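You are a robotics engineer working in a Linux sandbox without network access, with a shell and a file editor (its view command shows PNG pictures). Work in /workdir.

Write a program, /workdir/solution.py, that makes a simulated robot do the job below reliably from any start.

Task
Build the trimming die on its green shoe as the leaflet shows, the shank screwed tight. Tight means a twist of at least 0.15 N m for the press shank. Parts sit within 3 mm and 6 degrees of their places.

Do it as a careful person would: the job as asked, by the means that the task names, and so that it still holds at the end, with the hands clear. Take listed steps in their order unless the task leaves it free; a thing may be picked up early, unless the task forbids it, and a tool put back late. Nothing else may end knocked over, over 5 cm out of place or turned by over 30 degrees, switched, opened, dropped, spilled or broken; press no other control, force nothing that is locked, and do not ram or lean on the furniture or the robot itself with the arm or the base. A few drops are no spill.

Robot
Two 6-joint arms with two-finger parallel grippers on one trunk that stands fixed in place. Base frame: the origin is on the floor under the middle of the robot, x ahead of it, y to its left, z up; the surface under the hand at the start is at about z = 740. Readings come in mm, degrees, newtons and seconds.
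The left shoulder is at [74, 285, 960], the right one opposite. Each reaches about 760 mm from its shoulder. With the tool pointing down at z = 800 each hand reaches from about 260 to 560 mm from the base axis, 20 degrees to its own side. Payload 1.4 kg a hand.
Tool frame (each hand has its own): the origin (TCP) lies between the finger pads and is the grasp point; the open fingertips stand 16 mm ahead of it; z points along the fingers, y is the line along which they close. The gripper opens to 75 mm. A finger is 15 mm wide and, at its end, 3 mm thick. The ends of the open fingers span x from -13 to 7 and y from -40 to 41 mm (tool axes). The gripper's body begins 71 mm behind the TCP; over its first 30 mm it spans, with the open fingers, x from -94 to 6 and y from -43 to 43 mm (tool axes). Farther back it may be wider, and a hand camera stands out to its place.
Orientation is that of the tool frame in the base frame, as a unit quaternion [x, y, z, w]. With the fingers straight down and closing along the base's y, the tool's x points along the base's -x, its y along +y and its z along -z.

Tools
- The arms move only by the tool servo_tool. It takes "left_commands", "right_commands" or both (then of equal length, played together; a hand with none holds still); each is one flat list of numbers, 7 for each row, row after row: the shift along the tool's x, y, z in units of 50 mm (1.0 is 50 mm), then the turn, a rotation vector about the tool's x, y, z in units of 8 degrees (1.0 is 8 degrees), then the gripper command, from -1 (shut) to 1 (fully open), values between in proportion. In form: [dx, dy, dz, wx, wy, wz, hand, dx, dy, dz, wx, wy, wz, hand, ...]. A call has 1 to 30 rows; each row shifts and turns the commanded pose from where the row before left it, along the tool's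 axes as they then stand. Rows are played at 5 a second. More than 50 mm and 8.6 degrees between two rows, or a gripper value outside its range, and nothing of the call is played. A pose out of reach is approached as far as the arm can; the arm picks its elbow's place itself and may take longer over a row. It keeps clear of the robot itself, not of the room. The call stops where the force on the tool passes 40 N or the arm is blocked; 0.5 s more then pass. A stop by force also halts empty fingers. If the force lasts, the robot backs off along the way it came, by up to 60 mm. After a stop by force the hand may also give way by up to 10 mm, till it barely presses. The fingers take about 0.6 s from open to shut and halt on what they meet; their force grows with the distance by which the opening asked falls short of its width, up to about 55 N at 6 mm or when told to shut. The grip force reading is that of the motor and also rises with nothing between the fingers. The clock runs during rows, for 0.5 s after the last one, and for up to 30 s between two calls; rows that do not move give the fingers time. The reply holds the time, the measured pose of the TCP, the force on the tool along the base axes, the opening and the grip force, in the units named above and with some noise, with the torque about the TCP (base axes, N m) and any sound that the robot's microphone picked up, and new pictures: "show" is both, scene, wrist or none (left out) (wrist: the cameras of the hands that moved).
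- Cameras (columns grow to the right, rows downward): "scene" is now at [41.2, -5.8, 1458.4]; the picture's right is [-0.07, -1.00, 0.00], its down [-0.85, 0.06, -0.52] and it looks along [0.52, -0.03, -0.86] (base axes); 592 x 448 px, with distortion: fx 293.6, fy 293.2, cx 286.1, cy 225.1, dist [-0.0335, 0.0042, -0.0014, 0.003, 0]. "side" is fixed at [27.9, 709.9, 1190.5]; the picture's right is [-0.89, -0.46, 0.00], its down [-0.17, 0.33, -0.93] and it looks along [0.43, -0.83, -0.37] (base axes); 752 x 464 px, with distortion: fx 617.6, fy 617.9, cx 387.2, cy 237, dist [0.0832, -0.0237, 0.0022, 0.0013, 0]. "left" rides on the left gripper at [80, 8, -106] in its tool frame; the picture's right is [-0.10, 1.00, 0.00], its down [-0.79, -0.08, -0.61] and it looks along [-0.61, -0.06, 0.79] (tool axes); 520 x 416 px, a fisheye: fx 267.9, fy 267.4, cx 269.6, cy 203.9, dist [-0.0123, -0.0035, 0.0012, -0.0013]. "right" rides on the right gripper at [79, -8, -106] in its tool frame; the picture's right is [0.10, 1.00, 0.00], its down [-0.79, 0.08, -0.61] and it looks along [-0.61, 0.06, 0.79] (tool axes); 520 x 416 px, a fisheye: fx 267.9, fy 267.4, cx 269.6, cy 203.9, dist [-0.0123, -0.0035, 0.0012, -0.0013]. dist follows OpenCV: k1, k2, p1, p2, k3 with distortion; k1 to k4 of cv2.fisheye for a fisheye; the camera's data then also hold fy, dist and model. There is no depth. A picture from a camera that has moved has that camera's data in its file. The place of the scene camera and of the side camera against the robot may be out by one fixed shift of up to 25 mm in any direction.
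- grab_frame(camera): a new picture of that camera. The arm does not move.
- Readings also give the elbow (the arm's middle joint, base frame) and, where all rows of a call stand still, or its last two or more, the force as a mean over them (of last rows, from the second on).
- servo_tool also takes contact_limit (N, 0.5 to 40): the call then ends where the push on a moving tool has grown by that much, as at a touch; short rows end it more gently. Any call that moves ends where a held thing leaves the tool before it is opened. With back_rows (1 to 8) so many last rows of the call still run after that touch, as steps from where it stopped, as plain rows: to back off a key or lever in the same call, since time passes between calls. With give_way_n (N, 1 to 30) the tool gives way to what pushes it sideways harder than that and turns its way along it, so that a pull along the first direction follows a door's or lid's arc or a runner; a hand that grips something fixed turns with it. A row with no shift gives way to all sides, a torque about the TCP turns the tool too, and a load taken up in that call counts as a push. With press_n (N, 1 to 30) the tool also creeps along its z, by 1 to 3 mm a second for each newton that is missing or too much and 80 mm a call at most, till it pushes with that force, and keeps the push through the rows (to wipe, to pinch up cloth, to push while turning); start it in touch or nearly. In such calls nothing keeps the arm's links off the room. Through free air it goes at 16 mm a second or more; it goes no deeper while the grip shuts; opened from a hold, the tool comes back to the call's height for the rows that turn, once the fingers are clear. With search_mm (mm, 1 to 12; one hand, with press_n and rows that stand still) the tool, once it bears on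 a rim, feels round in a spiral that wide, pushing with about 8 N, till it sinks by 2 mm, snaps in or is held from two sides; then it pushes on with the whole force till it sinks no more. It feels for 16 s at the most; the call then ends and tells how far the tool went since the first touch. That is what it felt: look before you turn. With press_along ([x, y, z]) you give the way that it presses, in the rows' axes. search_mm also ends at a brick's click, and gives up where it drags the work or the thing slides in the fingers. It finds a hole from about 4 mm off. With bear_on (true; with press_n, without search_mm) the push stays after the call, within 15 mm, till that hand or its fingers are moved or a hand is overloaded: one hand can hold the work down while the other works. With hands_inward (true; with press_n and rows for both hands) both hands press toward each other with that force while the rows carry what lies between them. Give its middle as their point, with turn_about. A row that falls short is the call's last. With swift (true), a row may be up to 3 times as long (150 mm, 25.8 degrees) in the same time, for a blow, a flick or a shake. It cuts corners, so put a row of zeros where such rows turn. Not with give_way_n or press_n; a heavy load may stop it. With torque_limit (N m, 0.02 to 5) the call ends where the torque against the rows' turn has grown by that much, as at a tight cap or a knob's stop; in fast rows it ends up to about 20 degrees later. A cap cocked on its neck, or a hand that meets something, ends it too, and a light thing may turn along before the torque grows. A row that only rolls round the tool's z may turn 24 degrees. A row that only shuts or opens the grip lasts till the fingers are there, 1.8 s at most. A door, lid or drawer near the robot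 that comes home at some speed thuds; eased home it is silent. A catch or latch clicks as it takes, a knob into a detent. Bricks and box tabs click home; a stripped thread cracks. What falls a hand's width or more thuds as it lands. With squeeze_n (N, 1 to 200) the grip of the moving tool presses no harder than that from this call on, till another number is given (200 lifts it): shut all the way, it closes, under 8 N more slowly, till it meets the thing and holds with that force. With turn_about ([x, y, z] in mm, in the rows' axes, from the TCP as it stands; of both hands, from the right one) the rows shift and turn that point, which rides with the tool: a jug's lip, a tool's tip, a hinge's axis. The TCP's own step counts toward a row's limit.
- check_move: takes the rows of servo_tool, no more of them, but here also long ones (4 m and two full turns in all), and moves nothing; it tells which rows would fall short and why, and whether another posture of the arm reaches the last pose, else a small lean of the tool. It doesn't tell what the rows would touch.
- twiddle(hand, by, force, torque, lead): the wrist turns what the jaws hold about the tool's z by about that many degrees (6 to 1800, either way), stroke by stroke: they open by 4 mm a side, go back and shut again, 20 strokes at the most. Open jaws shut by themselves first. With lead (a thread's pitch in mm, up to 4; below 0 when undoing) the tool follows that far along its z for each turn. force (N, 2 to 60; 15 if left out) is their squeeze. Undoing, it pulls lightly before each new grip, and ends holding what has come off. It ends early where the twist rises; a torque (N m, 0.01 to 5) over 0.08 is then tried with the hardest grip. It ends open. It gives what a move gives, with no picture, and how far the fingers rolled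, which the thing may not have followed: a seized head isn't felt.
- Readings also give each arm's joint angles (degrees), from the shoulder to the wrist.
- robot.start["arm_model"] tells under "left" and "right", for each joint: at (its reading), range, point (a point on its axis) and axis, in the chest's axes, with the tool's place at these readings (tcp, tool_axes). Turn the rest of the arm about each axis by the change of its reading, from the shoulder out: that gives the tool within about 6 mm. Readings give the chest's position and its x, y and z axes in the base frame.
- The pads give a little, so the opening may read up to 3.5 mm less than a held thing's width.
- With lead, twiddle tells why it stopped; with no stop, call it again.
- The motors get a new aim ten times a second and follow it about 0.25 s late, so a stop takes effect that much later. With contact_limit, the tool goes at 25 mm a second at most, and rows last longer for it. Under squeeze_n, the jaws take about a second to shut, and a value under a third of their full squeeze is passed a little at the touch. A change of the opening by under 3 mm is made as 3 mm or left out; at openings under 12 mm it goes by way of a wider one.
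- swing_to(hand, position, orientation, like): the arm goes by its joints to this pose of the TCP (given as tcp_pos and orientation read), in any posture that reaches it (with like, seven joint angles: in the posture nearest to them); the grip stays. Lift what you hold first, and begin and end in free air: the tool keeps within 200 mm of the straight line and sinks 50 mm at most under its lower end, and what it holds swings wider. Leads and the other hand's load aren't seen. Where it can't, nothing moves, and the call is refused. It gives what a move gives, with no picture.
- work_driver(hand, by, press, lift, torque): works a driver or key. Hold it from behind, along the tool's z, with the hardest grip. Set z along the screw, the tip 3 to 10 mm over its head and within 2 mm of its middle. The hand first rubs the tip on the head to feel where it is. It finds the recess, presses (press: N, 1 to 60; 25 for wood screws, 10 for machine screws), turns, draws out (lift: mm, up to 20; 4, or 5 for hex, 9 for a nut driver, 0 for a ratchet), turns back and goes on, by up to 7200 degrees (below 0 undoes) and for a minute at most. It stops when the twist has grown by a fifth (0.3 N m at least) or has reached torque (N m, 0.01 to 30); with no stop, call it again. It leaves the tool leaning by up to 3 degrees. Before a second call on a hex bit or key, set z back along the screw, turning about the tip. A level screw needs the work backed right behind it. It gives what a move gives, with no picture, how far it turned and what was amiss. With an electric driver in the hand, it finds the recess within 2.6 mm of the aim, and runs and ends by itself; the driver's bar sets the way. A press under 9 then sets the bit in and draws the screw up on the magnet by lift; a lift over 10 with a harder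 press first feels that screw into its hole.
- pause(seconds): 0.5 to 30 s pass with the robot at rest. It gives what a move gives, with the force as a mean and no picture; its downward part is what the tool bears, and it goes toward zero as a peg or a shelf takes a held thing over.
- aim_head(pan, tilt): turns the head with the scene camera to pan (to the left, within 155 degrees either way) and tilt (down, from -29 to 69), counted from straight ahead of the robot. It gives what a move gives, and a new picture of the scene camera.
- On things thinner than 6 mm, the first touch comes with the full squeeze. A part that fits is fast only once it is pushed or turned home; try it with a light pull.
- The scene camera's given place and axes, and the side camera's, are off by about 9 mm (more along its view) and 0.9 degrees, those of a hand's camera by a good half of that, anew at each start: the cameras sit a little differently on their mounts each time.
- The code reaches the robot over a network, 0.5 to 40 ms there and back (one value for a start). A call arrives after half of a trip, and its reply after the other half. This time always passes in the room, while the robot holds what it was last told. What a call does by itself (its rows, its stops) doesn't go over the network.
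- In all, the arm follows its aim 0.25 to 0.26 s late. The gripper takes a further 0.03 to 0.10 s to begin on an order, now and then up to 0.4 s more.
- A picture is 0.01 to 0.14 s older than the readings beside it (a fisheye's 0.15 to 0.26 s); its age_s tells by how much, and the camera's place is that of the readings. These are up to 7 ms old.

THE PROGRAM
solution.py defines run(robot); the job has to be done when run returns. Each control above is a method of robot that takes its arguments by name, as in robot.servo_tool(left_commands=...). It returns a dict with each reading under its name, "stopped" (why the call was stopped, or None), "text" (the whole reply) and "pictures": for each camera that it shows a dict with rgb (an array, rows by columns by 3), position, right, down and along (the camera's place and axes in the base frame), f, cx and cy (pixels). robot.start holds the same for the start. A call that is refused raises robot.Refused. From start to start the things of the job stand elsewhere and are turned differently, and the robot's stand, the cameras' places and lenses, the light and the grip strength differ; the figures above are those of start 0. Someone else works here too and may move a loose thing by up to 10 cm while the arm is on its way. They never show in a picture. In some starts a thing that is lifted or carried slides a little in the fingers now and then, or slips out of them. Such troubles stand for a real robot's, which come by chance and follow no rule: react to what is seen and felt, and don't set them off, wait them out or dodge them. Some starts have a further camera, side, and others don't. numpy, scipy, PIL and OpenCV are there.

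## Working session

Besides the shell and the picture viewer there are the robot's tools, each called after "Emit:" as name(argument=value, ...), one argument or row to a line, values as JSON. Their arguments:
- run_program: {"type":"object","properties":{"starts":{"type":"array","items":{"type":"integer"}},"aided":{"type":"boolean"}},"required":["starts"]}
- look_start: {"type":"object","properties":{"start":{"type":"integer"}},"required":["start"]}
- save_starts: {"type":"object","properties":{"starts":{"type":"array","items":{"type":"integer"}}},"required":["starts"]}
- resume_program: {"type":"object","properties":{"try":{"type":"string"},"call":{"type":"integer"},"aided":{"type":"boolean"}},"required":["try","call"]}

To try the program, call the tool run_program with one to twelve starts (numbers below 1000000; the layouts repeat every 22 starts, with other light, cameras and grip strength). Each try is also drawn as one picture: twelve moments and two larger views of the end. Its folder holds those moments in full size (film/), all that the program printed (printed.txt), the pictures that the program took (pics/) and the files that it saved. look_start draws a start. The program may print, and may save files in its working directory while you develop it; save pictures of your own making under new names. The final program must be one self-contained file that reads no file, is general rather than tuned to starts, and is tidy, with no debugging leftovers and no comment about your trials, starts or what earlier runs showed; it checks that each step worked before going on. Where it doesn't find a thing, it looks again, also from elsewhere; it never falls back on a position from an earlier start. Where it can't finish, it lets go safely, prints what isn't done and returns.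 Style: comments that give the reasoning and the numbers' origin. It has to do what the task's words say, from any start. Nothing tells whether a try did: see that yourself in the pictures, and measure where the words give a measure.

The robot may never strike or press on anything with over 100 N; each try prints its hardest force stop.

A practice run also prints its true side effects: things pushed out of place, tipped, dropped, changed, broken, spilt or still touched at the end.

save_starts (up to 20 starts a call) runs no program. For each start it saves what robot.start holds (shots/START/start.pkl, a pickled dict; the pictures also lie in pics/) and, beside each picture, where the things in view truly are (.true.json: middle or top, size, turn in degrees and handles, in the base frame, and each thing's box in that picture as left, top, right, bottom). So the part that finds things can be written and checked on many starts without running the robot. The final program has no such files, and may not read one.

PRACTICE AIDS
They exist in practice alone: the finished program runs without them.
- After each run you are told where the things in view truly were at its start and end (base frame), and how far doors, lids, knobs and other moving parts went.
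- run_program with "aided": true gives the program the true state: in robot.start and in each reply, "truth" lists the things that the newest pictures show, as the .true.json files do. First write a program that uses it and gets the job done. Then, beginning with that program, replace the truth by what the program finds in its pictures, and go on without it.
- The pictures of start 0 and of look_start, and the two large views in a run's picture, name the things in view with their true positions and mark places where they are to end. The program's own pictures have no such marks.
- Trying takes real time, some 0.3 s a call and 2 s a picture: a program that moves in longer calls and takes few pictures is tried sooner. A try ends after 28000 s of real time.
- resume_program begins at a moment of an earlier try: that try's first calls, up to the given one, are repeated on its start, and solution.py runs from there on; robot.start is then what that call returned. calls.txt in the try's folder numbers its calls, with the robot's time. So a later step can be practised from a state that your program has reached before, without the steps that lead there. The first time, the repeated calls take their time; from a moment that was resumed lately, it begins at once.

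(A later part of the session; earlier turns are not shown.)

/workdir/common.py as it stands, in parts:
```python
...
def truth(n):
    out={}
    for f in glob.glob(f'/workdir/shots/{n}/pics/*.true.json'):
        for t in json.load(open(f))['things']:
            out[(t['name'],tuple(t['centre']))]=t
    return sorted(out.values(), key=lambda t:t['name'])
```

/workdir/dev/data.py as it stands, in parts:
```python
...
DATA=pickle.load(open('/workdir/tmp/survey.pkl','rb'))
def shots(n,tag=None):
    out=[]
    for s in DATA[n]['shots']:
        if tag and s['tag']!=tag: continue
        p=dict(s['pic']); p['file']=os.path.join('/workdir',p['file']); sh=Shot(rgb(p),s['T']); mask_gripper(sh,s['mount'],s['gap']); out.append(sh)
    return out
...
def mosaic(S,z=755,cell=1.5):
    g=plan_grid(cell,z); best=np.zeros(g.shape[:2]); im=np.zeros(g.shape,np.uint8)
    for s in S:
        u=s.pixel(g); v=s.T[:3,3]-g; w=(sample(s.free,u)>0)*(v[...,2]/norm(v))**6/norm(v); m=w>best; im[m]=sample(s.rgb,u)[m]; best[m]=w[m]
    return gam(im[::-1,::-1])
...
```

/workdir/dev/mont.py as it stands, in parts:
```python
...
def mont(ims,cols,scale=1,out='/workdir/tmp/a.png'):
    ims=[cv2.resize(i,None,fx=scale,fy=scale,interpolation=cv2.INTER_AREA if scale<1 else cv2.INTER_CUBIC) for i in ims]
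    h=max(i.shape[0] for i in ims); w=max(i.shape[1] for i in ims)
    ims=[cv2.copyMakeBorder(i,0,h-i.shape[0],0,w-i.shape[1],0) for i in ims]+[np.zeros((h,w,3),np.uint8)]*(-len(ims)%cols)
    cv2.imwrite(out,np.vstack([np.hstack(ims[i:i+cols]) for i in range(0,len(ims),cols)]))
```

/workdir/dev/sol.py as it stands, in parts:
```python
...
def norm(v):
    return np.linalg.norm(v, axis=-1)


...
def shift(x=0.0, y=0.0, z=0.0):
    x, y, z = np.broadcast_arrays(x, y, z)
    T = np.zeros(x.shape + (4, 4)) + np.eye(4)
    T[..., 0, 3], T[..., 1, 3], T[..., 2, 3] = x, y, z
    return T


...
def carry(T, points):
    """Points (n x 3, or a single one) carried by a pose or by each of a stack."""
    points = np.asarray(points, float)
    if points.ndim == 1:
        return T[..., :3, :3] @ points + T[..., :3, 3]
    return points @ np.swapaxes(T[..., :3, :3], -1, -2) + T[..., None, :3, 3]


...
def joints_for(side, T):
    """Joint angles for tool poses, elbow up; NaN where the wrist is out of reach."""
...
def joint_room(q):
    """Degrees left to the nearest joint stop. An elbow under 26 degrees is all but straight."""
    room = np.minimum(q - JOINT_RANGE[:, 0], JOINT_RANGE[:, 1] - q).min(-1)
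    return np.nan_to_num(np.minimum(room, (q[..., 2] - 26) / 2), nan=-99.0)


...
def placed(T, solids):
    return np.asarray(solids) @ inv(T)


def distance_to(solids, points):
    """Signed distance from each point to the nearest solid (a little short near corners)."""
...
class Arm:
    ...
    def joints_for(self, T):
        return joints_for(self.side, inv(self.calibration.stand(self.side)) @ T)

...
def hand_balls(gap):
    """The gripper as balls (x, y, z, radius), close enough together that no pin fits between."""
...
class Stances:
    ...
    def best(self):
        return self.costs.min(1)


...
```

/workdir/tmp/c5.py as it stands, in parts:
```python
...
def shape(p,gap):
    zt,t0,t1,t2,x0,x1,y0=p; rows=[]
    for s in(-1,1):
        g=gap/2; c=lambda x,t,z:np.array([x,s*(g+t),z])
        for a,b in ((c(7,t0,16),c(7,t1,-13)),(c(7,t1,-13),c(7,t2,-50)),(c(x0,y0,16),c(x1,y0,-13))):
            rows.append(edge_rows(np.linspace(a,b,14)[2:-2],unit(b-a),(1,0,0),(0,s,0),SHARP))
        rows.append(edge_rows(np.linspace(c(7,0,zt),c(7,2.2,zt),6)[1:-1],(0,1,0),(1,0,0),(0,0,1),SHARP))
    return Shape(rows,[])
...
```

```bash
cd /workdir && for f in dev/harness.py dev/ck.py dev/tw.py dev/tr.py dev/e1.py dev/e3.py dev/e8.py dev/data.py dev/survey.py dev/show.py dev/ed.py build.py; do echo "## $f"; cat $f; done
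```

```text
## dev/harness.py
import os
os.environ['OPENBLAS_NUM_THREADS']='1'
import pickle, glob, time, traceback, sys, numpy as np, cv2
np.set_printoptions(precision=2,suppress=True,linewidth=200)
LOG=None
def log(*a):
    global LOG
    if LOG is None: LOG=open('log.txt','w')
    print(*a,file=LOG,flush=True)
def strip(r):
    r=dict(r); r['pictures']={c:{k:v for k,v in p.items() if k!='rgb'} for c,p in r.get('pictures',{}).items()}; return r
class Rec:
    def __init__(s,robot):
        s.robot=robot; s.start=robot.start; s.Refused=robot.Refused; s.n=0; s.f=open('log.pkl','wb'); s.last=robot.start
        pickle.dump(('start',{},robot.start),s.f)
    def __getattr__(s,name):
        if name.startswith('_'): raise AttributeError(name)
        def call(**k):
            r=getattr(s.robot,name)(**k); s.n+=1
            if 'clock' in r: s.last=r
            pickle.dump((name,k,strip(r)),s.f); s.f.flush(); return r
        return call
def records(folder):
    f=open(folder+'/log.pkl','rb'); out=[]
    try:
        while True: out.append(pickle.load(f))
    except (EOFError,pickle.UnpicklingError): pass
    files={c:[p for p in sorted(glob.glob(f'{folder}/pics/*_{c}.png'),key=lambda p:int(os.path.basename(p).split('_')[0])) if not os.path.basename(p).startswith('000_')] for c in('left','right','scene','side')}
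    need={c:sum(c in r['pictures'] for n,k,r in out[1:]) for c in files}
    for c in files: files[c]=files[c][len(files[c])-need[c]:]
    for n,k,r in out[1:]:
        for c,p in r['pictures'].items(): p['file']=files[c].pop(0)
    return out
def rgb(p):
    p=dict(p)
    if 'rgb' not in p: p['rgb']=cv2.imread(p['file'])[:,:,::-1].copy()
    return p
class Done(BaseException): pass
class Replay:
    class Refused(Exception): pass
    def __init__(s,folder,n=0):
        s.L=records(folder); s.start=s.L[0][2]; s.n=n; s.last=s.start
    def __getattr__(s,name):
        if name.startswith('_'): raise AttributeError(name)
        def call(**k):
            s.n+=1
            if s.n>=len(s.L) or s.L[s.n][0]!=name: raise Done('%d %s'%(s.n,name))
            r=dict(s.L[s.n][2]); r['pictures']={c:rgb(p) for c,p in r['pictures'].items()}
            if 'clock' in r: s.last=r
            return r
        return call
def run(robot,main):
    r=Rec(robot)
    try: main(r)
    except Exception: log(traceback.format_exc()); print(traceback.format_exc()[-600:])
    print('calls',r.n,'clock',r.last['clock'],'cpu %.0f'%time.process_time())
## dev/ck.py
"""Checkpoints for resume_program, and logging helpers."""
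from tw import *
import io
class Pk(pickle.Pickler):
    def persistent_id(s,o): return 'robot' if isinstance(o,(Rec,Replay)) else ('kind',o.name) if isinstance(o,Kind) else None
class Un(pickle.Unpickler):
    def persistent_load(s,i): return s.robot if i=='robot' else NAMES[i[1]]
BASE=0
def save(job,tag=''):
    n=BASE+job.robot.n; os.makedirs('ck',exist_ok=True)
    for a in job.arms: a.reply=strip(a.reply)
    Pk(open('ck/%03d_%.1f.pkl'%(n,job.robot.last['clock']),'wb')).dump(job); log('== checkpoint',n,tag,'t=%.0f'%job.robot.last['clock'])
def restore(robot,file=None):
    global BASE
    if file is None:
        if robot.start.get('clock',0)==0: return None
        folder,BASE=open('/workdir/dev/resume.txt').read().split(); BASE=int(BASE); file=glob.glob('/workdir/runs/%s/ck/%03d_*'%(folder,BASE))[0]
    u=Un(open(file,'rb')); u.robot=robot; return u.load()
def start_no(): return int(os.getcwd().split('start')[1].split('_')[0])
def deg(T): d=step_of(T); return np.r_[d[:3],np.degrees(d[3:])]
NPIC=[0]
def overlay(shot,items,tag=''):
    im=cv2.resize(np.ascontiguousarray((255*(shot.rgb[:,:,::-1]/255.)**.75).astype(np.uint8)),None,fx=2,fy=2,interpolation=cv2.INTER_CUBIC)
    for shape,T,bl,col in items:
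        for u in Sight(shot,shape,T,bl).uv: cv2.circle(im,tuple(np.round(u*2+.5).astype(int)),1,col,-1)
    cv2.putText(im,tag,(5,25),0,.8,(0,0,255),2); os.makedirs('ov',exist_ok=True); NPIC[0]+=1; cv2.imwrite('ov/%03d.jpg'%NPIC[0],im); return NPIC[0]
def truth_job(robot,cls=None):
    job=(cls or Job)(robot); tr=truth(start_no()%22)
    sh=[t for t in tr if t['name']=='die shoe'][0]; S=shift(*sh['centre'][:2],784)@rz(sh['yaw']%180)
    job.calibration.set_shoe(S,.3,.3)
    job.parts=[Part(NAMES[t['name']],tpose(t)) for t in tr if t['name'] in NAMES and t['name']!='punch plate']
    M,fix=fixtures([p for p in job.parts if p.kind is STRIPPER][0].T); job.parts.append(Part(PLATE,M@shift(45,260,765)@rz(90)))
    for a in job.arms: a.follow([PARK])
    job.fixtures=safe=np.array([box((-500,2000),(-2000,2000),(0,900)),box((S[0,3]+70,2000),(S[1,3]-220,S[1,3]+220),(0,975))])
    for a in job.arms: list(job.calibrate(a,safe))
    job.fixtures=fix; return job
## dev/tw.py
"""Worlds from the truth (development only)."""
import sys; sys.path[:0]=['/workdir','/workdir/dev']
from harness import *; from sol import *; from common import truth
NAMES={k.name:k for k in KINDS}
def tpose(t):
    T=shift(*t['centre'])@rz(t['yaw'])
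    return T@rx(t['tilt']) if t['tilt']>2 else T
def fixtures(sp):
    """from the stripper's pose"""
    M=shift(*sp[:2,3])@rz((heading(sp[:3,0])%180)-90)@shift(45,-260)
    out=[box((-235,600),(-900,900),(600,740)),box((-175,90),(-405,395),(700,752)),box((-5,87),(-360,-172),(700,782)),
         box((-76,76),(199,213),(700,760)),box((-76,76),(307,321),(700,760)),box((-8,8),(206,314),(700,760))]
    return M,placed(M,np.array(out+[solid([(-1,0,0,120),(0,1,0,-215),(0,-1,0,-215),(0,0,1,-960),(-.9,0,.42,120*.9-.42*740)])]))
class FakeArm(Arm):
    def __init__(s,name):
        s.name,s.side,s.calibration=name,SIDES[name],Calibration()
## dev/tr.py
"""Logging by wrapping methods (development only)."""
from ck import *
import sol,inspect
JOB=[None]
def wrap(cls,name,after=None,before=None):
    f=getattr(cls,name)
    def g(*a,**k):
        if before: before(*a,**k)
        r=f(*a,**k)
        if after: after(r,*a,**k)
        return r
    setattr(cls,name,g)
def fmt(v,n=1): return '['+' '.join('%.*f'%(n,x) for x in np.ravel(v))+']'
def roomstep(A,B):
    """B less A, along the room's axes"""
    return np.r_[B[:3,3]-A[:3,3],np.degrees(Rotation.from_matrix(B[:3,:3]@A[:3,:3].T).as_rotvec())]
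def caller():
    return '/'.join([f.function for f in inspect.stack(0)[2:12] if f.filename.endswith('sol.py') and f.function not in('glide','follow','bring','<lambda>')][:1])
def after_follow(r,a,path,pace=1.,rest=0,free=True,**k):
    job=JOB[0]; H=job.in_hand if job and job.held else np.eye(4); T=a.tool()@H; goal=a.links(np.array(path[-1]))[6]@H
    S=inv(a.calibration.shoe())
    log('   %4d %5.0f'%(ck.BASE+a.robot.n,a.reply['clock']),a.name[0],'%-8s'%caller(),'at',fmt((S@T)[:3,3]),'miss',fmt(roomstep(S@goal,S@T)),'load %.0f'%a.load[0],'F',fmt(a.force,0),'gap %.1f'%a.gap,'' if r else 'STOP '+str(a.stop))
import ck
wrap(Arm,'follow',after_follow)
def after_locate(r,shots,shape,T,cov,blockers=(),**k):
    job=JOB[0]; shot=shots[-1]; name=[k.name for k in KINDS if k.shape is shape]
    n=overlay(shot,[(shape,r[0],blockers,(255,0,255)),(SHOE,job.calibration.shoe(),job.solids(),(0,255,255))],caller()); S=inv(job.calibration.shoe())
    log('      fit',caller(),name,'pic',n,'shoe %.2f %d %s'%(shot.shoe.score,shot.shoe.count,shot.shoe.used),'score',fmt(r[2],2),'moved',fmt(roomstep(S@T,S@r[0])),'at',fmt((S@r[0])[:3,3]))
wrap(sol,'locate',after_locate)
## dev/e1.py
from ck import *
def state(a,tag):
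    r=a.reply; log('  ',tag,'t',r['clock'],'tool',a.tool()[:3,3],'F',a.force,'Tq',np.array(r[a.name+'_torque']),'gap',a.gap,'aim-q',a.aim-a.q,r['stopped'] or '',[(k,v) for k,v in r.items() if not any(w in k for w in('left','right','clock','text','pict','chest','head','stopped'))] or '')
def choose(job,kind):
    S=job.calibration.shoe(); loose=[p for p in job.parts if p.kind is kind and p.seat is None]; opts=[]
    free=[s for s in kind.seats if not any(p.kind is kind and p.seat is not None and norm(p.seat[:3,3]-s[:3,3])<8 for p in job.parts)]
    for a in job.arms:
        put=[Stances(a,kind,shift(z=3*(kind in (BUSH,PUNCH)))@S@s,job.solids(*loose),kind.lead+10,kind.spins) for s in free]
        for p in loose:
            pk=Stances(a,kind,p.T,job.solids(p),30,kind.likes)
            opts+=[(*best_grip(kind.costs,pk,u),a,p,pk,u,s) for s,u in zip(free,put)]
    return min(opts,key=lambda o:o[0])
def refit(job,a,p,cov,tag):
    shot=job.look(a); T,c,sc=locate([shot],p.kind.shape,p.T,cov,job.solids(p)); S=job.calibration.shoe()
    n=overlay(shot,[(p.kind.shape,T,job.solids(p),(255,0,255)),(SHOE,S,job.solids(),(0,255,255))],tag)
    log('  ',tag,'pic',n,'shoe %.2f %d %s'%(shot.shoe.score,shot.shoe.count,shot.shoe.used),'part',sc,deg(inv(p.T)@T),'sd',np.sqrt(np.diag(c))*[1,1,1,57,57,57]); return T,c
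def pick(job,a,p,pk,g,squeeze=200):
    kind=p.kind; k=pk.costs[g].argmin(); p.T=pk.poses[k]; G=kind.grips[g]
    log('pick',kind.name,a.name,'at',p.T[:3,3],'grip',G[:3,3],'pitch %.0f'%angle(G[:3,2],-UP),'q',pk.q[g,k])
    job.take_turn(a); a.set_opening(pk.gaps[g]); job.go(a,raised(a,p.T@G,HOVER))
    p.T,_=refit(job,a,p,spread(2,2,1,.5,.5,0 if kind.round else 2),'hover')
    a.glide(shift(z=12)@p.T@G,.6,2); state(a,'near'); log('     miss',deg(inv(shift(z=12)@p.T@G)@a.tool()))
    a.glide(p.T@G,.15,2); state(a,'at'); log('     miss',deg(inv(p.T@G)@a.tool()))
    a.grip=-1; a.play([],5,squeeze_n=squeeze); state(a,'shut')
    job.held,job.in_hand=p,inv(a.tool())@p.T; log('     in hand',deg(G@job.in_hand))
    T=shift(z=45)@a.tool(); a.load=(WEIGHT[kind.name],job.in_hand[:3,3]); a.glide(T,.3,3); state(a,'lifted'); log('     miss',deg(inv(T)@a.tool()))
    T,_=refit(job,a,p,spread(1.5,1.5,1.5,1,1,0 if kind.round else 1),'held'); job.in_hand=inv(a.tool())@T; log('     in hand',deg(G@job.in_hand))
def over(job,a,p,seat,spin,h):
    goal=lambda:shift(z=h)@job.calibration.shoe()@seat@spin@inv(job.in_hand)
    job.go(a,raised(a,goal(),12)); T,_=refit(job,a,p,spread(1,1,1,1,1,0 if p.kind.round else 1),'over'); job.in_hand=inv(a.tool())@T
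    a.glide(goal(),.15,2); state(a,'over'); log('     miss',deg(inv(goal()@job.in_hand)@a.tool()@job.in_hand))
WEIGHT={'dowel pin':.4,'die block':3.,'guide pillar':1.9,'stop collar':.4,'stripper plate':3.5,'die spring':.2,'punch plate':3.5,'guide bush':.4,'punch':4,'press shank':1.2}
def push(job,a,goal,F,step=5,mix=.5,rest=1):
    """one step towards the goal (tool pose) with force F"""
    now=a.tool(); d=step_of(inv(now)@goal); T=moved_to(now@step_pose(np.r_[0,0,0,d[3:]*mix]),now[:3,3]-UP*step)
    a.load=(WEIGHT[job.held.kind.name]-F,job.in_hand[:3,3]); a.glide(T,.12,rest,free=False)
    e=deg(inv(goal@job.in_hand)@a.tool()@job.in_hand); log('   push %4.1f'%F,'t',a.reply['clock'],'left',e,'F',a.force,np.array(a.reply[a.name+'_torque']),a.reply['stopped'] or ''); return e[2]
def insert(job,a,p,seat,spin,fmax=36):
    goal=job.calibration.shoe()@seat@spin@inv(job.in_hand); F=4; left=push(job,a,goal,F,8,1)
    while True:
        new=push(job,a,goal,F,min(6,max(left+1,1)))
        if left-new<1:
            if F>=fmax or a.reply['stopped']: break
            F=min(F*1.5,fmax)
        left=new
    push(job,a,goal,0,0,0,2)
def release(job,a,p,seat,gap):
    a.load=(0,np.zeros(3)); a.set_opening(gap); a.glide(a.tool(),.2,3,free=False); state(a,'open'); job.held=None; p.seat=seat; p.T=job.calibration.shoe()@seat
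    a.glide(shift(z=45)@a.tool(),.4,3); state(a,'up'); refit(job,a,p,spread(1,1,4,1,1,0 if p.kind.round else 1),'after')
def main(robot):
    job=restore(robot) or truth_job(robot); save(job,'calibrated')
    for i in range(4):
        c,g,a,p,pk,put,seat=choose(job,PIN); pick(job,a,p,pk,g); spin=PIN.spins[put.costs[g].argmin()]
        over(job,a,p,seat,spin,22+4); insert(job,a,p,seat,spin)
        if i<2:
            q0=a.aim.copy()
            for j,d in ((0,2),(3,4),(4,4),(5,3)):
                for sg in (1,-1):
                    a.play([q0+np.eye(6)[j]*d*sg],3); J=jacobian(a.side,a.q)*57.3; R=tool_pose(a.side,a.q)[:3,:3]
                    log('   probe',j,'aim-q',a.aim-a.q,'tau',-J.T@np.r_[a.force@R/1000,np.array(a.reply[a.name+'_torque'])@R],'F',a.force)
            a.play([q0],3)
        release(job,a,p,seat,26); save(job,'pin')
## dev/e3.py
from tr import *
from e1 import choose
def main(robot):
    job=restore(robot) or truth_job(robot); JOB[0]=job; save(job,'calibrated')
    for kind in KINDS[:8]:
        while any(p.kind is kind and p.seat is None for p in job.parts):
            c,g,a,p,pk,put,seat=choose(job,kind)
            if g is None: log('no way for',kind.name); return
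            G=kind.grips[g]; log('PICK',kind.name,a.name,'at',fmt(p.T[:3,3]),'grip',fmt(G[:3,3]),'pitch %.0f'%angle(G[:3,2],-UP),'cost %.1f'%c,'q',fmt(pk.q[g,pk.costs[g].argmin()],0),fmt(put.q[g,put.costs[g].argmin()],0))
            job.pick(a,p,pk,g); log('      in hand',fmt(deg(G@job.in_hand)))
            job.build_in(a,seat,kind.spins[put.costs[g].argmin()],pk.gaps[g]); save(job,kind.name)
## dev/e8.py
from tr import *
from e1 import choose
def runs(costs):
    ok=np.isfinite(np.c_[costs,costs]); n=np.zeros(ok.shape,int)
    for k in range(ok.shape[1]): n[:,k]=ok[:,k]*(1+n[:,k-1]*(k>0))
    return n.max(1),n.argmax(1)
def screw(job,a,g,seat):
    p=job.held; S=lambda:job.calibration.shoe()@seat
    u=Stances(a,SHANK,S(),job.solids(p),25,SHANK.spins); u.check(np.arange(len(SHANK.grips))); n,last=runs(u.costs)
    log('strokes',n[g],'best',n.max(),fmt(SHANK.grips[n.argmax()][:3,3]),angle(SHANK.grips[n.argmax()][:3,2],-UP))
    hi,span=last[g]*15,(n[g]-1)*15
    job.go(a,raised(a,shift(z=20)@S()@rz(hi)@inv(job.in_hand),14)); job.refit(a,p,spread(1,1,1,1,1,1))
    job.bring(a,shift(z=20)@S()@rz(hi),.25,2,free=True); job.bring(a,shift(z=11)@S()@rz(hi),.1); job.bring(a,shift(z=10)@S()@rz(hi),.1,push=3); job.bring(a,shift(z=9)@S()@rz(hi),.1,push=6)
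    z=(job.held_pose(a)-S())[2,3]; G=inv(job.in_hand); g2=(n-SHANK.costs/3).argmax()
    for i in range(22):
        if i:
            a.load=(0,np.zeros(3)); job.held=None; p.T=shift(z=z)@S(); a.set_opening(36); a.glide(a.tool(),.2,3,free=False)
            if i==1:
                a.glide(shift(z=35)@a.tool(),.4,2); G=SHANK.grips[g2]; hi,span=last[g2]*15,(n[g2]-1)*15; job.go(a,raised(a,p.T@rz(hi)@G,30)); job.refit(a,p,spread(1,1,3,3,3,0)); a.glide(p.T@rz(hi)@G,.2,2)
            else: a.follow(a.joints_for(p.T@rz(np.linspace(hi-span,hi,12))@G),1,2)
            job.refit(a,p,spread(1,1,3,2,2,0)); a.grip=-1; a.play([],5,squeeze_n=18); job.held=p; job.in_hand=inv(G); z=(job.held_pose(a)-S())[2,3]
        a.load=(1.2-3,job.in_hand[:3,3]); t=np.linspace(0,1,12)
        ok=a.follow(a.joints_for(shift(z=z-t*span/360*1.5)@S()@rz(hi-span*t)@G),.8,2,free=False)
        z1=(job.held_pose(a)-S())[2,3]; log('      >> stroke',i,span,'z %.1f -> %.1f'%(z,z1),'Tq',fmt(a.reply[a.name+'_torque'],2),'gap',a.gap,a.reply[a.name+'_finger_force'],[l for l in a.reply['text'].split('\n') if 'sound' in l or 'heard' in l]); z=z1
        if not ok: break
    job.release(a,40,50)
def main(robot):
    job=restore(robot); JOB[0]=job; TP,TS=pickle.load(open('/workdir/tmp/ps1.pkl','rb'))
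    if not any(p.kind is PUNCH for p in job.parts): job.parts+=[Part(PUNCH,TP),Part(SHANK,TS)]
    for kind in KINDS:
        while any(p.kind is kind and p.seat is None for p in job.parts):
            c,g,a,p,pk,put,seat=choose(job,kind)
            if g is None: log('no way for',kind.name); return
            G=kind.grips[g]; log('PICK',kind.name,a.name,'at',fmt(p.T[:3,3]),'grip',fmt(G[:3,3]),'pitch %.0f'%angle(G[:3,2],-UP),'cost %.1f'%c,'q',fmt(pk.q[g,pk.costs[g].argmin()],0),fmt(put.q[g,put.costs[g].argmin()],0))
            job.pick(a,p,pk,g); log('      in hand',fmt(deg(G@job.in_hand)))
            if kind is SHANK: return screw(job,a,g,seat)
            job.build_in(a,seat,kind.spins[put.costs[g].argmin()],pk.gaps[g]); save(job,kind.name)
## dev/data.py
import sys; sys.path[:0]=['/workdir','/workdir/dev']
from harness import *; from sol import *; from common import *; from mont import mont
DATA=pickle.load(open('/workdir/tmp/survey.pkl','rb'))
def shots(n,tag=None):
    out=[]
    for s in DATA[n]['shots']:
        if tag and s['tag']!=tag: continue
        p=dict(s['pic']); p['file']=os.path.join('/workdir',p['file']); sh=Shot(rgb(p),s['T']); mask_gripper(sh,s['mount'],s['gap']); out.append(sh)
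    return out
def gam(im,g=.7): return np.ascontiguousarray((255*(im[:,:,::-1]/255.)**g).astype(np.uint8))
def mosaic(S,z=755,cell=1.5):
    g=plan_grid(cell,z); best=np.zeros(g.shape[:2]); im=np.zeros(g.shape,np.uint8)
    for s in S:
        u=s.pixel(g); v=s.T[:3,3]-g; w=(sample(s.free,u)>0)*(v[...,2]/norm(v))**6/norm(v); m=w>best; im[m]=sample(s.rgb,u)[m]; best[m]=w[m]
    return gam(im[::-1,::-1])
def crop(sh,p,r=30,k=4,T=None):
    u=sh.pixel(np.array([p],float))[0]; o=np.round(u).astype(int)-r
    im=cv2.warpAffine(sh.rgb,np.float32([[k,0,-o[0]*k+(k-1)/2],[0,k,-o[1]*k+(k-1)/2]]),(2*r*k,2*r*k),flags=cv2.INTER_CUBIC)
    return gam(im),lambda uv:np.round((uv-o)*k+(k-1)/2).astype(int)
def plan(S,T,w,h,res=.25,step=10,k=6,maxel=50):
    g=np.stack(np.meshgrid(np.arange(-w/2,w/2,res),np.arange(h/2,-h/2,-res),[0.]),-1)[:,:,0]; P=carry(T,g.reshape(-1,3)).reshape(g.shape); p=T[:3,3]
    c=[s for s in S if sample(s.free,s.pixel(P[::20,::20])).mean()>.9 and angle(s.T[:3,3]-p,T[:3,2])<maxel]; c.sort(key=lambda s:norm(s.T[:3,3]-p))
    im=gam(np.mean([cv2.remap(s.rgb,s.pixel(P).astype(np.float32),None,cv2.INTER_CUBIC) for s in c[:k]],0))
    for v in range(-int(w/2/step)*step,int(w/2)+1,step):
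        x=int(round((v+w/2)/res)); im[::3,min(x,im.shape[1]-1)]=(0,0,255); cv2.putText(im,str(v),(x,10),0,.35,(0,0,255))
    for v in range(-int(h/2/step)*step,int(h/2)+1,step):
        y=int(round((h/2-v)/res)); im[min(y,im.shape[0]-1),::3]=(0,0,255); cv2.putText(im,str(v),(0,y),0,.35,(0,0,255))
    return im
def dims(make,p,items,iters=3,sig=3.):
    """items: (shot,T,cov). Sample count must not change with p."""
    p=np.array(p,float); p0=p.copy()
    for it in range(iters):
        sh0=make(p); D=np.array([(make(p+v*1e-3).edges[:,:3]-sh0.edges[:,:3])/1e-3 for v in np.eye(len(p))]); D[abs(D)>30]=0
        sh0.edges=np.c_[sh0.edges,np.arange(len(sh0.edges))]
        H=np.eye(len(p))/np.square(sig); b=(p0-p)/np.square(sig); sc=[]
        for shot,T,cov in items:
            f=Fit(shot,sh0,T,cov)
            if f.score<.25: continue
            s=f.sight; o,c=shot.nearest_edges(s.uv,s.normals,2); w=np.clip(c/.06,0,1)/(1+(o/.7)**2)/.5; sc.append(f.score)
            B=(D[:,s.edges[:,13].astype(int)]*s.slopes[:,:3]).sum(2).T*w[:,None]; A=s.slopes*w[:,None]; y=(o+s.slopes@step_of(inv(T)@f.T))*w
            K=np.linalg.inv(A.T@A+np.linalg.inv(cov)); H+=B.T@B-B.T@A@K@A.T@B; b+=B.T@y-B.T@A@K@A.T@y
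        p+=np.linalg.solve(H,b)
    return p,len(sc),round(float(np.mean(sc)),2)
def near(S,p,k=5,el=65):
    p=np.array(p,float); c=[s for s in S if sample(s.free,s.pixel(p+np.array([[0,0,0],[15,15,0],[-15,15,0],[15,-15,0],[-15,-15,0]]))).all() and angle(s.T[:3,3]-p,UP)<el]
    return sorted(c,key=lambda s:norm(s.T[:3,3]-p))[:k]
def draw(shot,shape,T,r=30,k=4,blockers=()):
    im,m=crop(shot,carry(T,shape.edges[:,:3].mean(0)),r,k); s=Sight(shot,shape,T,blockers)
    for u in m(s.uv): cv2.circle(im,tuple(u),1,(255,0,255),-1)
    return im
_P={1:(567,340,505,266),2:(518,206,633,87),3:(186,327,504,225),4:(497,378,369,385),6:(535,290,545,335),7:(338,334,416,335),8:(203,366,633,256),9:(457,364,703,255),10:(402,360,530,330),11:(457,335,620,372),12:(560,330,614,303),13:(548,376,561,135),14:(382,305,635,208),15:(361,335,692,372),16:(450,263,583,275),17:(377,306,653,102),18:(470,322,615,369),19:(508,335,571,372),20:(620,300,578,262),21:(488,300,391,265)}
PUNCH_AT={n:(829.5-1.5*p[1],619-1.5*p[0]) for n,p in _P.items()}; SHANK_AT={n:(829.5-1.5*p[3],619-1.5*p[2]) for n,p in _P.items()}
PUNCH_AT.update({0:(320,-12),5:(312,84)}); SHANK_AT.update({0:(574,-512),5:(364,-162)})
## dev/survey.py
from harness import *; from sol import *
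def main(robot):
    cal=Calibration(); arms=[Arm(robot,n,cal) for n in SIDES]
    park=np.array([-60,5,80,80,90,0.])
    for a in arms: a.follow([park])
    f=find_shoe(Shot(robot.aim_head(pan=0,tilt=58)['pictures']['scene'])); log('shoe',f.T[:3,3],heading(f.T[:3,0]),f.score)
    cal.set_shoe(f.T,15,2.5); S=cal.shoe()[:3,3]
    solids=np.array([box((-500,2000),(-2000,2000),(0,900)),box((S[0]+70,2000),(S[1]-220,S[1]+220),(0,975))]); balls=hand_balls(75)
    states=[]
    def go(a,q):
        p=route(a,q,solids,balls)
        if p is None: log('no route'); return False
        if not a.follow(p,rest=3): log('STOP',a.reply['stopped'],a.reply['text'][-200:])
        return True
    def shoot(a,tag):
        s=a.shoot(); states.append((robot.n,a.name,tag,a.q.copy(),a.way.copy(),a.gap)); return s
    for a in arms:
        q,eyes=viewpoints(a,S,(200,430),25)
        ok=(arm_clearance(a,q,solids,balls)>15)&(angle(eyes-S,UP)<52)&(eyes[:,0]<S[0]+40); q,eyes=q[ok],eyes[ok]
        pick=[np.argmin(angle(eyes-S,UP)+abs(norm(eyes-S)-300)/5)]
        while len(pick)<8: pick.append(norm(q[:,None]-q[pick]).min(1).argmax())
        order=[pick.pop(0)]
        while pick: k=min(pick,key=lambda k:travel(q[k],q[order[-1]])); pick.remove(k); order.append(k)
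        for i,k in enumerate(order):
            if not go(a,q[k]): continue
            if i==1: a.set_grip(20,rest=5)
            s=shoot(a,'cal'); r=cal.learn_from_fingers(a,s) if i<2 else None; s.T=a.camera(); f=cal.learn_from_shoe(a,s)
            log(a.name,i,r,'%.2f'%f.score,f.count,f.used,step_of(inv(cal.shoe())@f.T)[:3],'miss',a.joints()-q[k])
            if i==1: a.grip=1.
        for x,y,ex,ey in ((290,130,290,130),(290,430,290,430),(430,450,400,520),(600,450,520,470),(720,330,560,330),(560,200,500,230),(430,280,330,280),(400,20,380,60),(640,60,480,140)):
            tgt=np.array([x,y*a.side,752.]); q,eyes=viewpoints(a,tgt,(280,380),12,3000)
            ok=arm_clearance(a,q,solids,balls)>15; q,eyes=q[ok],eyes[ok]
            if not len(q): log('none',x,y); continue
            k=np.argmin(norm(eyes-(ex,ey*a.side,1050))+.3*travel(q,a.q))
            if go(a,q[k]):
                s=shoot(a,'survey'); f=cal.learn_from_shoe(a,s); log(a.name,(x,y),eyes[k],'%.2f'%f.score,f.count,f.used)
        go(a,park)
    robot.grab_frame(camera='scene')
    pickle.dump((states,cal.x,cal.P),open('states.pkl','wb')); print('shoe',cal.x[-3:])
## dev/show.py
import sys,re
L=open(sys.argv[1]+'/log.txt').read().split('\n'); want=sys.argv[2] if len(sys.argv)>2 else None; on=False
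for l in L:
    if l.startswith('PICK'): on=bool(want and re.search(want,l))
    if want is None:
        if not l.startswith('   '): print(l[:110])
    elif on and ' go  ' not in l or not l.startswith((' ','PICK','==')):
        l=re.sub(r'^ +(\d+) +\d+ ',r'\1 ',l); l=re.sub(r' +',' ',l).replace('-0.0','0').replace('0.0','0').replace('-0 ','0 ').replace('fit refit','fit'); print(l[:150])
## dev/ed.py
def sub(f,*pairs):
    f='/workdir/'+f; s=open(f).read()
    for a,b in pairs:
        assert s.count(a)==1,(f,s.count(a),a)
        s=s.replace(a,b)
    open(f,'w').write(s)
def between(f,a,b,new):
    """replace from a up to (not including) b; b=None: to the end"""
    f='/workdir/'+f; s=open(f).read(); assert s.count(a)==1,(f,s.count(a),a); i=s.index(a); j=len(s) if b is None else s.index(b,i+1)
    open(f,'w').write(s[:i]+new+s[j:])
## build.py
import glob,sys,os,shutil,time
src='\n\n'.join(open(f).read().rstrip('\n')+'\n' for f in sorted(glob.glob('/workdir/src/*.py')))
open('/workdir/dev/sol.py','w').write(src)
if len(sys.argv)>1:
    if sys.argv[1]=='final': open('/workdir/solution.py','w').write(src)
    else: open('/workdir/solution.py','w').write("import sys\nsys.path.insert(0,'/workdir/dev')\nimport harness, %s as m\ndef run(robot):\n    harness.run(robot, m.main)\n"%sys.argv[1])
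print(src.count('\n'),'lines')
```

View /workdir/start0/pics/000_side.png

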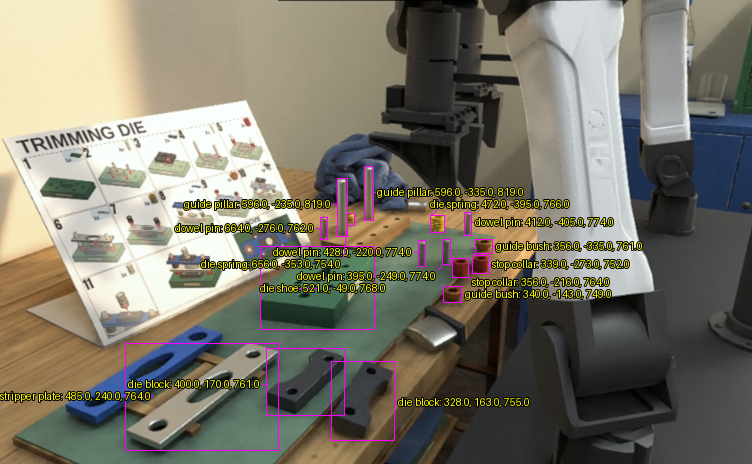

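```bash
cd /workdir && ls runs/025_start1 runs/025_start1/film runs/025_start1/ck | head -60; cat common.py; cat dev/mont.py; python3 - <<'E'
import sys; sys.path[:0]=['/workdir/dev']
from data import *
print(len(DATA), [ (s['tag']) for s in DATA[1]['shots']], DATA[1].keys())
print(truth(4)[:3])
E
```

```text
runs/025_start1:
calls.txt
ck
film
film.png
log.pkl
log.txt
ov
pics
printed.txt
solution.py

runs/025_start1/ck:
340_613.3.pkl
358_642.3.pkl
380_682.8.pkl
400_718.0.pkl
420_756.0.pkl

runs/025_start1/film:
00_572s.png
01_602s.png
02_602s.png
03_634s.png
04_634s.png
05_669s.png
06_669s.png
07_705s.png
08_705s.png
09_743s.png
10_743s.png
11_756s.png
import pickle, json, glob, numpy as np, cv2
def load(n): return pickle.load(open(f'/workdir/shots/{n}/start.pkl','rb'))
def truth(n):
    out={}
    for f in glob.glob(f'/workdir/shots/{n}/pics/*.true.json'):
        for t in json.load(open(f))['things']:
            out[(t['name'],tuple(t['centre']))]=t
    return sorted(out.values(), key=lambda t:t['name'])
import sys,glob,cv2,numpy as np
def mont(ims,cols,scale=1,out='/workdir/tmp/a.png'):
    ims=[cv2.resize(i,None,fx=scale,fy=scale,interpolation=cv2.INTER_AREA if scale<1 else cv2.INTER_CUBIC) for i in ims]
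    h=max(i.shape[0] for i in ims); w=max(i.shape[1] for i in ims)
    ims=[cv2.copyMakeBorder(i,0,h-i.shape[0],0,w-i.shape[1],0) for i in ims]+[np.zeros((h,w,3),np.uint8)]*(-len(ims)%cols)
    cv2.imwrite(out,np.vstack([np.hstack(ims[i:i+cols]) for i in range(0,len(ims),cols)]))
22 ['cal', 'cal', 'cal', 'cal', 'cal', 'cal', 'cal', 'cal', 'survey', 'survey', 'survey', 'survey', 'survey', 'survey', 'survey', 'survey', 'survey', 'cal', 'cal', 'cal', 'cal', 'cal', 'cal', 'cal', 'cal', 'survey', 'survey', 'survey', 'survey', 'survey', 'survey', 'survey', 'survey', 'survey'] dict_keys(['shoe', 'x', 'P', 'shots'])
[{'name': 'die block', 'centre': [246.0, 369.0, 761.0], 'size': [104.0, 39.0, 18.0], 'yaw': -135.0, 'tilt': 0, 'foot_top_z': [752.0, 770.0], 'box': [447, 41, 504, 124]}, {'name': 'die block', 'centre': [345.0, 460.0, 759.0], 'size': [104.0, 39.0, 18.0], 'yaw': -180.0, 'tilt': 35, 'foot_top_z': [740.0, 778.0], 'box': [479, 108, 520, 178]}, {'name': 'die shoe', 'centre': [427.0, 19.0, 768.0], 'size': [210.0, 110.0, 32.0], 'yaw': -74.0, 'tilt': 0, 'foot_top_z': [752.0, 784.0], 'box': [168, 144, 327, 251]}]
```

```bash
cd /workdir && python3 - <<'E'
import sys; sys.path[:0]=['/workdir/dev']
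from data import *
mont([mosaic(shots(n)) for n in (0,4,5,20)],2)
E
```

```text
(no output)
```

View /workdir/tmp/a.png

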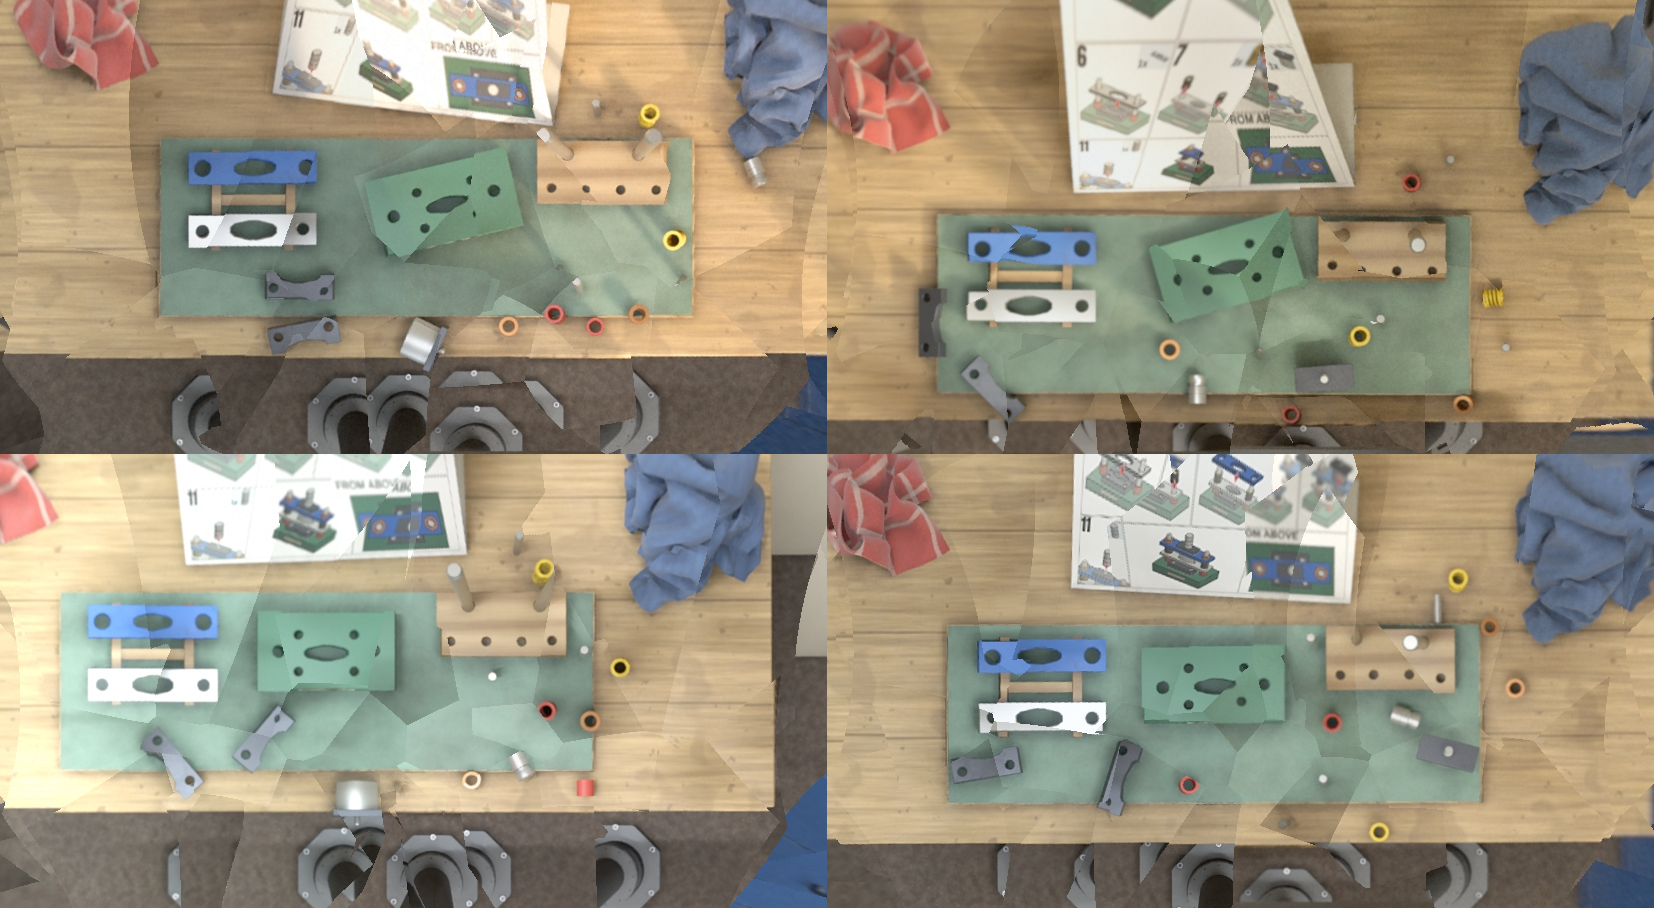

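View /workdir/runs/025_start1/film.png

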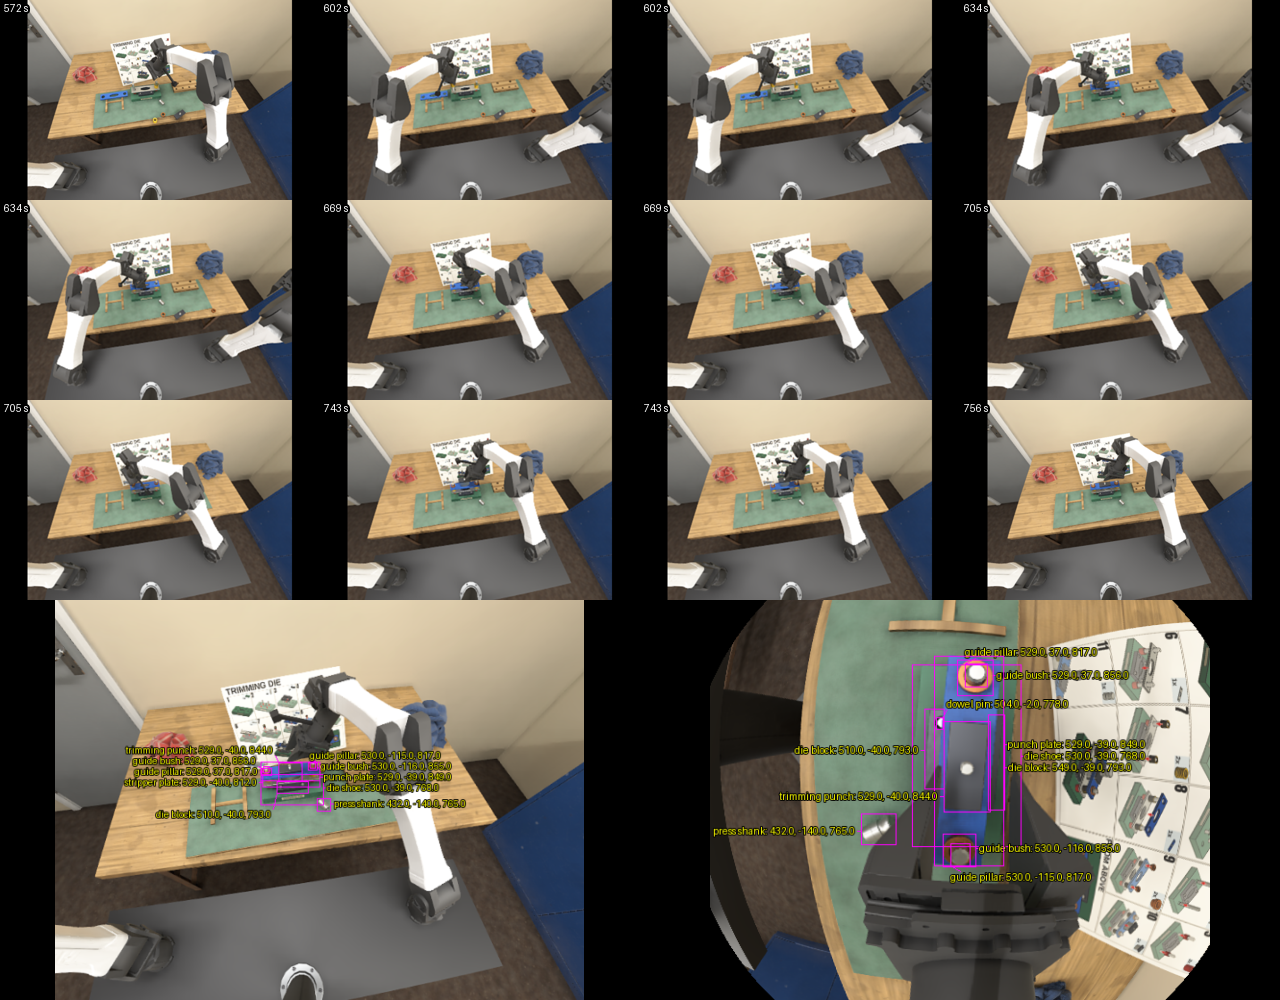

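```bash
cd /workdir && cat tmp/p1.py | head -40; cat > src/g_plan.py <<'E'
# ---------------------------------------------------------------------------
# Choosing grips, and stops on the way for a part that cannot go to its seat in one move
# ---------------------------------------------------------------------------

HOVER = 45.0  # back from a grip, from where the camera sees the part past the fingertips
MOVE_COST = 8.0  # a further move is as bad as a grip with barely a millimetre of room


def cramp(distances, balls):
    """The cost of little room; an error of the hand's angle counts for more far from the fingertips."""
    room = ((distances - balls[:, 3]) / (1 + norm(balls[:, :3] - TIP * UP) / 70)).min(-1)
    return np.where(room > 1.0, (3 / np.maximum(room, 1.0)) ** 2, np.inf)


class Stances:
    """How an arm can hold a part at pose T: a cost for each grip and each of the poses that look alike.

    The hand comes and goes along its fingers, and has to carry the part as far as rise above T.
    """

    def __init__(self, arm, kind, T, solids, rise, likes, seat=None):
        self.arm, self.kind, self.likes, self.poses, self.seat = arm, kind, likes, T @ likes, seat
        self.solids = solids, placed(T, kind.shape.solids)
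        # As a first bound only the bench is in the way.
        floor = min(carry(T, kind.corners)[:, 2].min(), MAT_TOP)
        self.costs = cramp(np.einsum("lk,gbk->glb", self.poses[:, 2], kind.outer_places) - floor, kind.outer_balls)
        at = np.nonzero(np.isfinite(self.costs))
        tools = self.tools(*at)
        room = np.where(tools[:, 2, 2] < 0.2, joint_room(arm.joints_for(tools)), -1)  # never from below
        for lift, back in ((rise, 0), (0, HOVER)):
            near = room > 1
            room[near] = np.minimum(room[near], joint_room(arm.joints_for(shift(z=lift) @ tools[near] @ shift(z=-back))))
        self.reach = np.full_like(self.costs, np.inf)
        self.reach[at] = np.where(room > 1, 6 / np.maximum(room, 1), np.inf)
        self.costs += self.reach
        self.best, self.checked = self.costs.min(1), np.zeros(len(kind.grips), bool)

    def tools(self, grips, likes):
        return self.poses[likes] @ self.kind.grips[grips]

    def check(self, grips):
        """Takes everything in the way into account for those grips; this is slow, so it is done on demand."""
        grips = grips[~self.checked[grips]]
        for gap in np.unique(self.kind.gaps[grips]):
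            chosen = grips[self.kind.gaps[grips] == gap]
            rows, likes = np.nonzero(np.isfinite(self.costs[chosen]))
            at, balls = (chosen[rows], likes), hand_balls(gap)
            distances = distance_to(np.concatenate(self.solids), carry(self.tools(*at), balls[:, :3]))
            self.costs[at] = self.reach[at] + cramp(distances, balls)
        self.checked[grips], self.best[grips] = True, self.costs[grips].min(1)

    def like(self, grip):
        return self.costs[grip].argmin()


Move = namedtuple("Move", "cost part grip source target")


def cheapest_moves(kind, starts, stops, goals, most=3):
    """The cheapest chain of moves from a start over any stops to a goal, as (cost, [(grip, from, to)]).

    Each place is a list of Stances, one for each arm. Chains are tried on the bounds, and the
    grips in them are checked, until one holds up.
    """
    places = starts + stops + goals
    first, last = len(starts), len(starts) + len(stops)
    while True:
        table = np.array([[stances.best for stances in place] for place in places])  # place, arm, grip
        to_go, rounds = np.r_[np.full(last, np.inf), np.zeros(len(goals))], []
        for _ in range(most if stops else 1):
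            onward = (table + to_go[:, None, None])[first:]
            rounds.append((onward.argmin(0) + first, onward.min(0) + kind.costs + MOVE_COST))
            to_go[:last] = (table[:last] + rounds[-1][1]).min((1, 2))
        here, chain, sure = to_go[:first].argmin(), [], True
        cost = to_go[here]
        while np.isfinite(cost) and here < last:
            targets, onward = rounds.pop()
            totals = table[here] + onward
            arm, grip = np.unravel_index(totals.argmin(), totals.shape)
            there = targets[arm, grip]
            chain.append((grip, places[here][arm], places[there][arm]))
            rivals = np.argsort(table[here, arm] + table[there, arm] + kind.costs, kind="stable")[:40]
            for stances in chain[-1][1:]:
                sure &= stances.checked[grip]
                stances.check(np.union1d(rivals, grip))
            here = there
        if sure:
            return cost, chain


def resting_places(kind, mat, solids, count=8):
    """Poses on the free parts of the mat where a part could be set down."""
    (x0, x1), (y0, y1) = MAT_SPAN
    grid = np.array([(x, y, 8) for x in np.arange(x0 + 30, x1 - 30, 15) for y in np.arange(y0 + 30, y1 - 30, 15)])
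    room = np.minimum(distance_to(solids, carry(mat, grid + 22 * UP)) + 8, distance_to(solids, carry(mat, grid + 50 * UP)))
    ...
E
```

```text
import sys; sys.path[:0]=['/workdir/dev']
from tw import *; from data import PUNCH_AT
print([(k.name,len(k.grips)) for k in KINDS])
arms=[FakeArm(n) for n in SIDES]
for n in range(22):
    tr=truth(n); t0=time.time()
    sh=[t for t in tr if t['name']=='die shoe'][0]; S=shift(*sh['centre'][:2],784)@rz(sh['yaw'])
    parts=[Part(NAMES[t['name']],tpose(t)) for t in tr if t['name'] in NAMES and t['name']!='punch plate']
    sp=[p for p in parts if p.kind is STRIPPER][0].T; M,fix=fixtures(sp)
    parts.append(Part(PLATE,M@shift(45,260,765)@rz(90)))
    fix=np.concatenate([fix,placed(S,SHOE.solids)]); line=''
    for kind in KINDS[:8]:
        seats_=list(kind.seats); line+=' |'+kind.name.split()[1][:4]
        while seats_:
            loose=[p for p in parts if p.kind is kind and p.seat is None]
            if not loose: break
            opts=[]
            for a in arms:
                st=np.concatenate([fix]+[o.solids() for o in parts if o not in loose])
                put=[Stances(a,kind,S@s,st,kind.lead+10,kind.spins) for s in seats_]
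                for p in loose:
                    pk=Stances(a,kind,p.T,np.concatenate([fix]+[o.solids() for o in parts if o is not p]),30,kind.likes)
                    opts+=[(*best_grip(kind.costs,pk,u),a.name,p,i) for i,u in enumerate(put)]
            c,g,an,p,i=min(opts,key=lambda o:o[0]); p.seat=seats_.pop(i); p.T=S@p.seat
            line+=' %s%.0f'%(an[0],c) if g is not None else ' XX'
    print('%2d'%n,S[:2,3].round(),line,'%.0fs'%(time.time()-t0))
```

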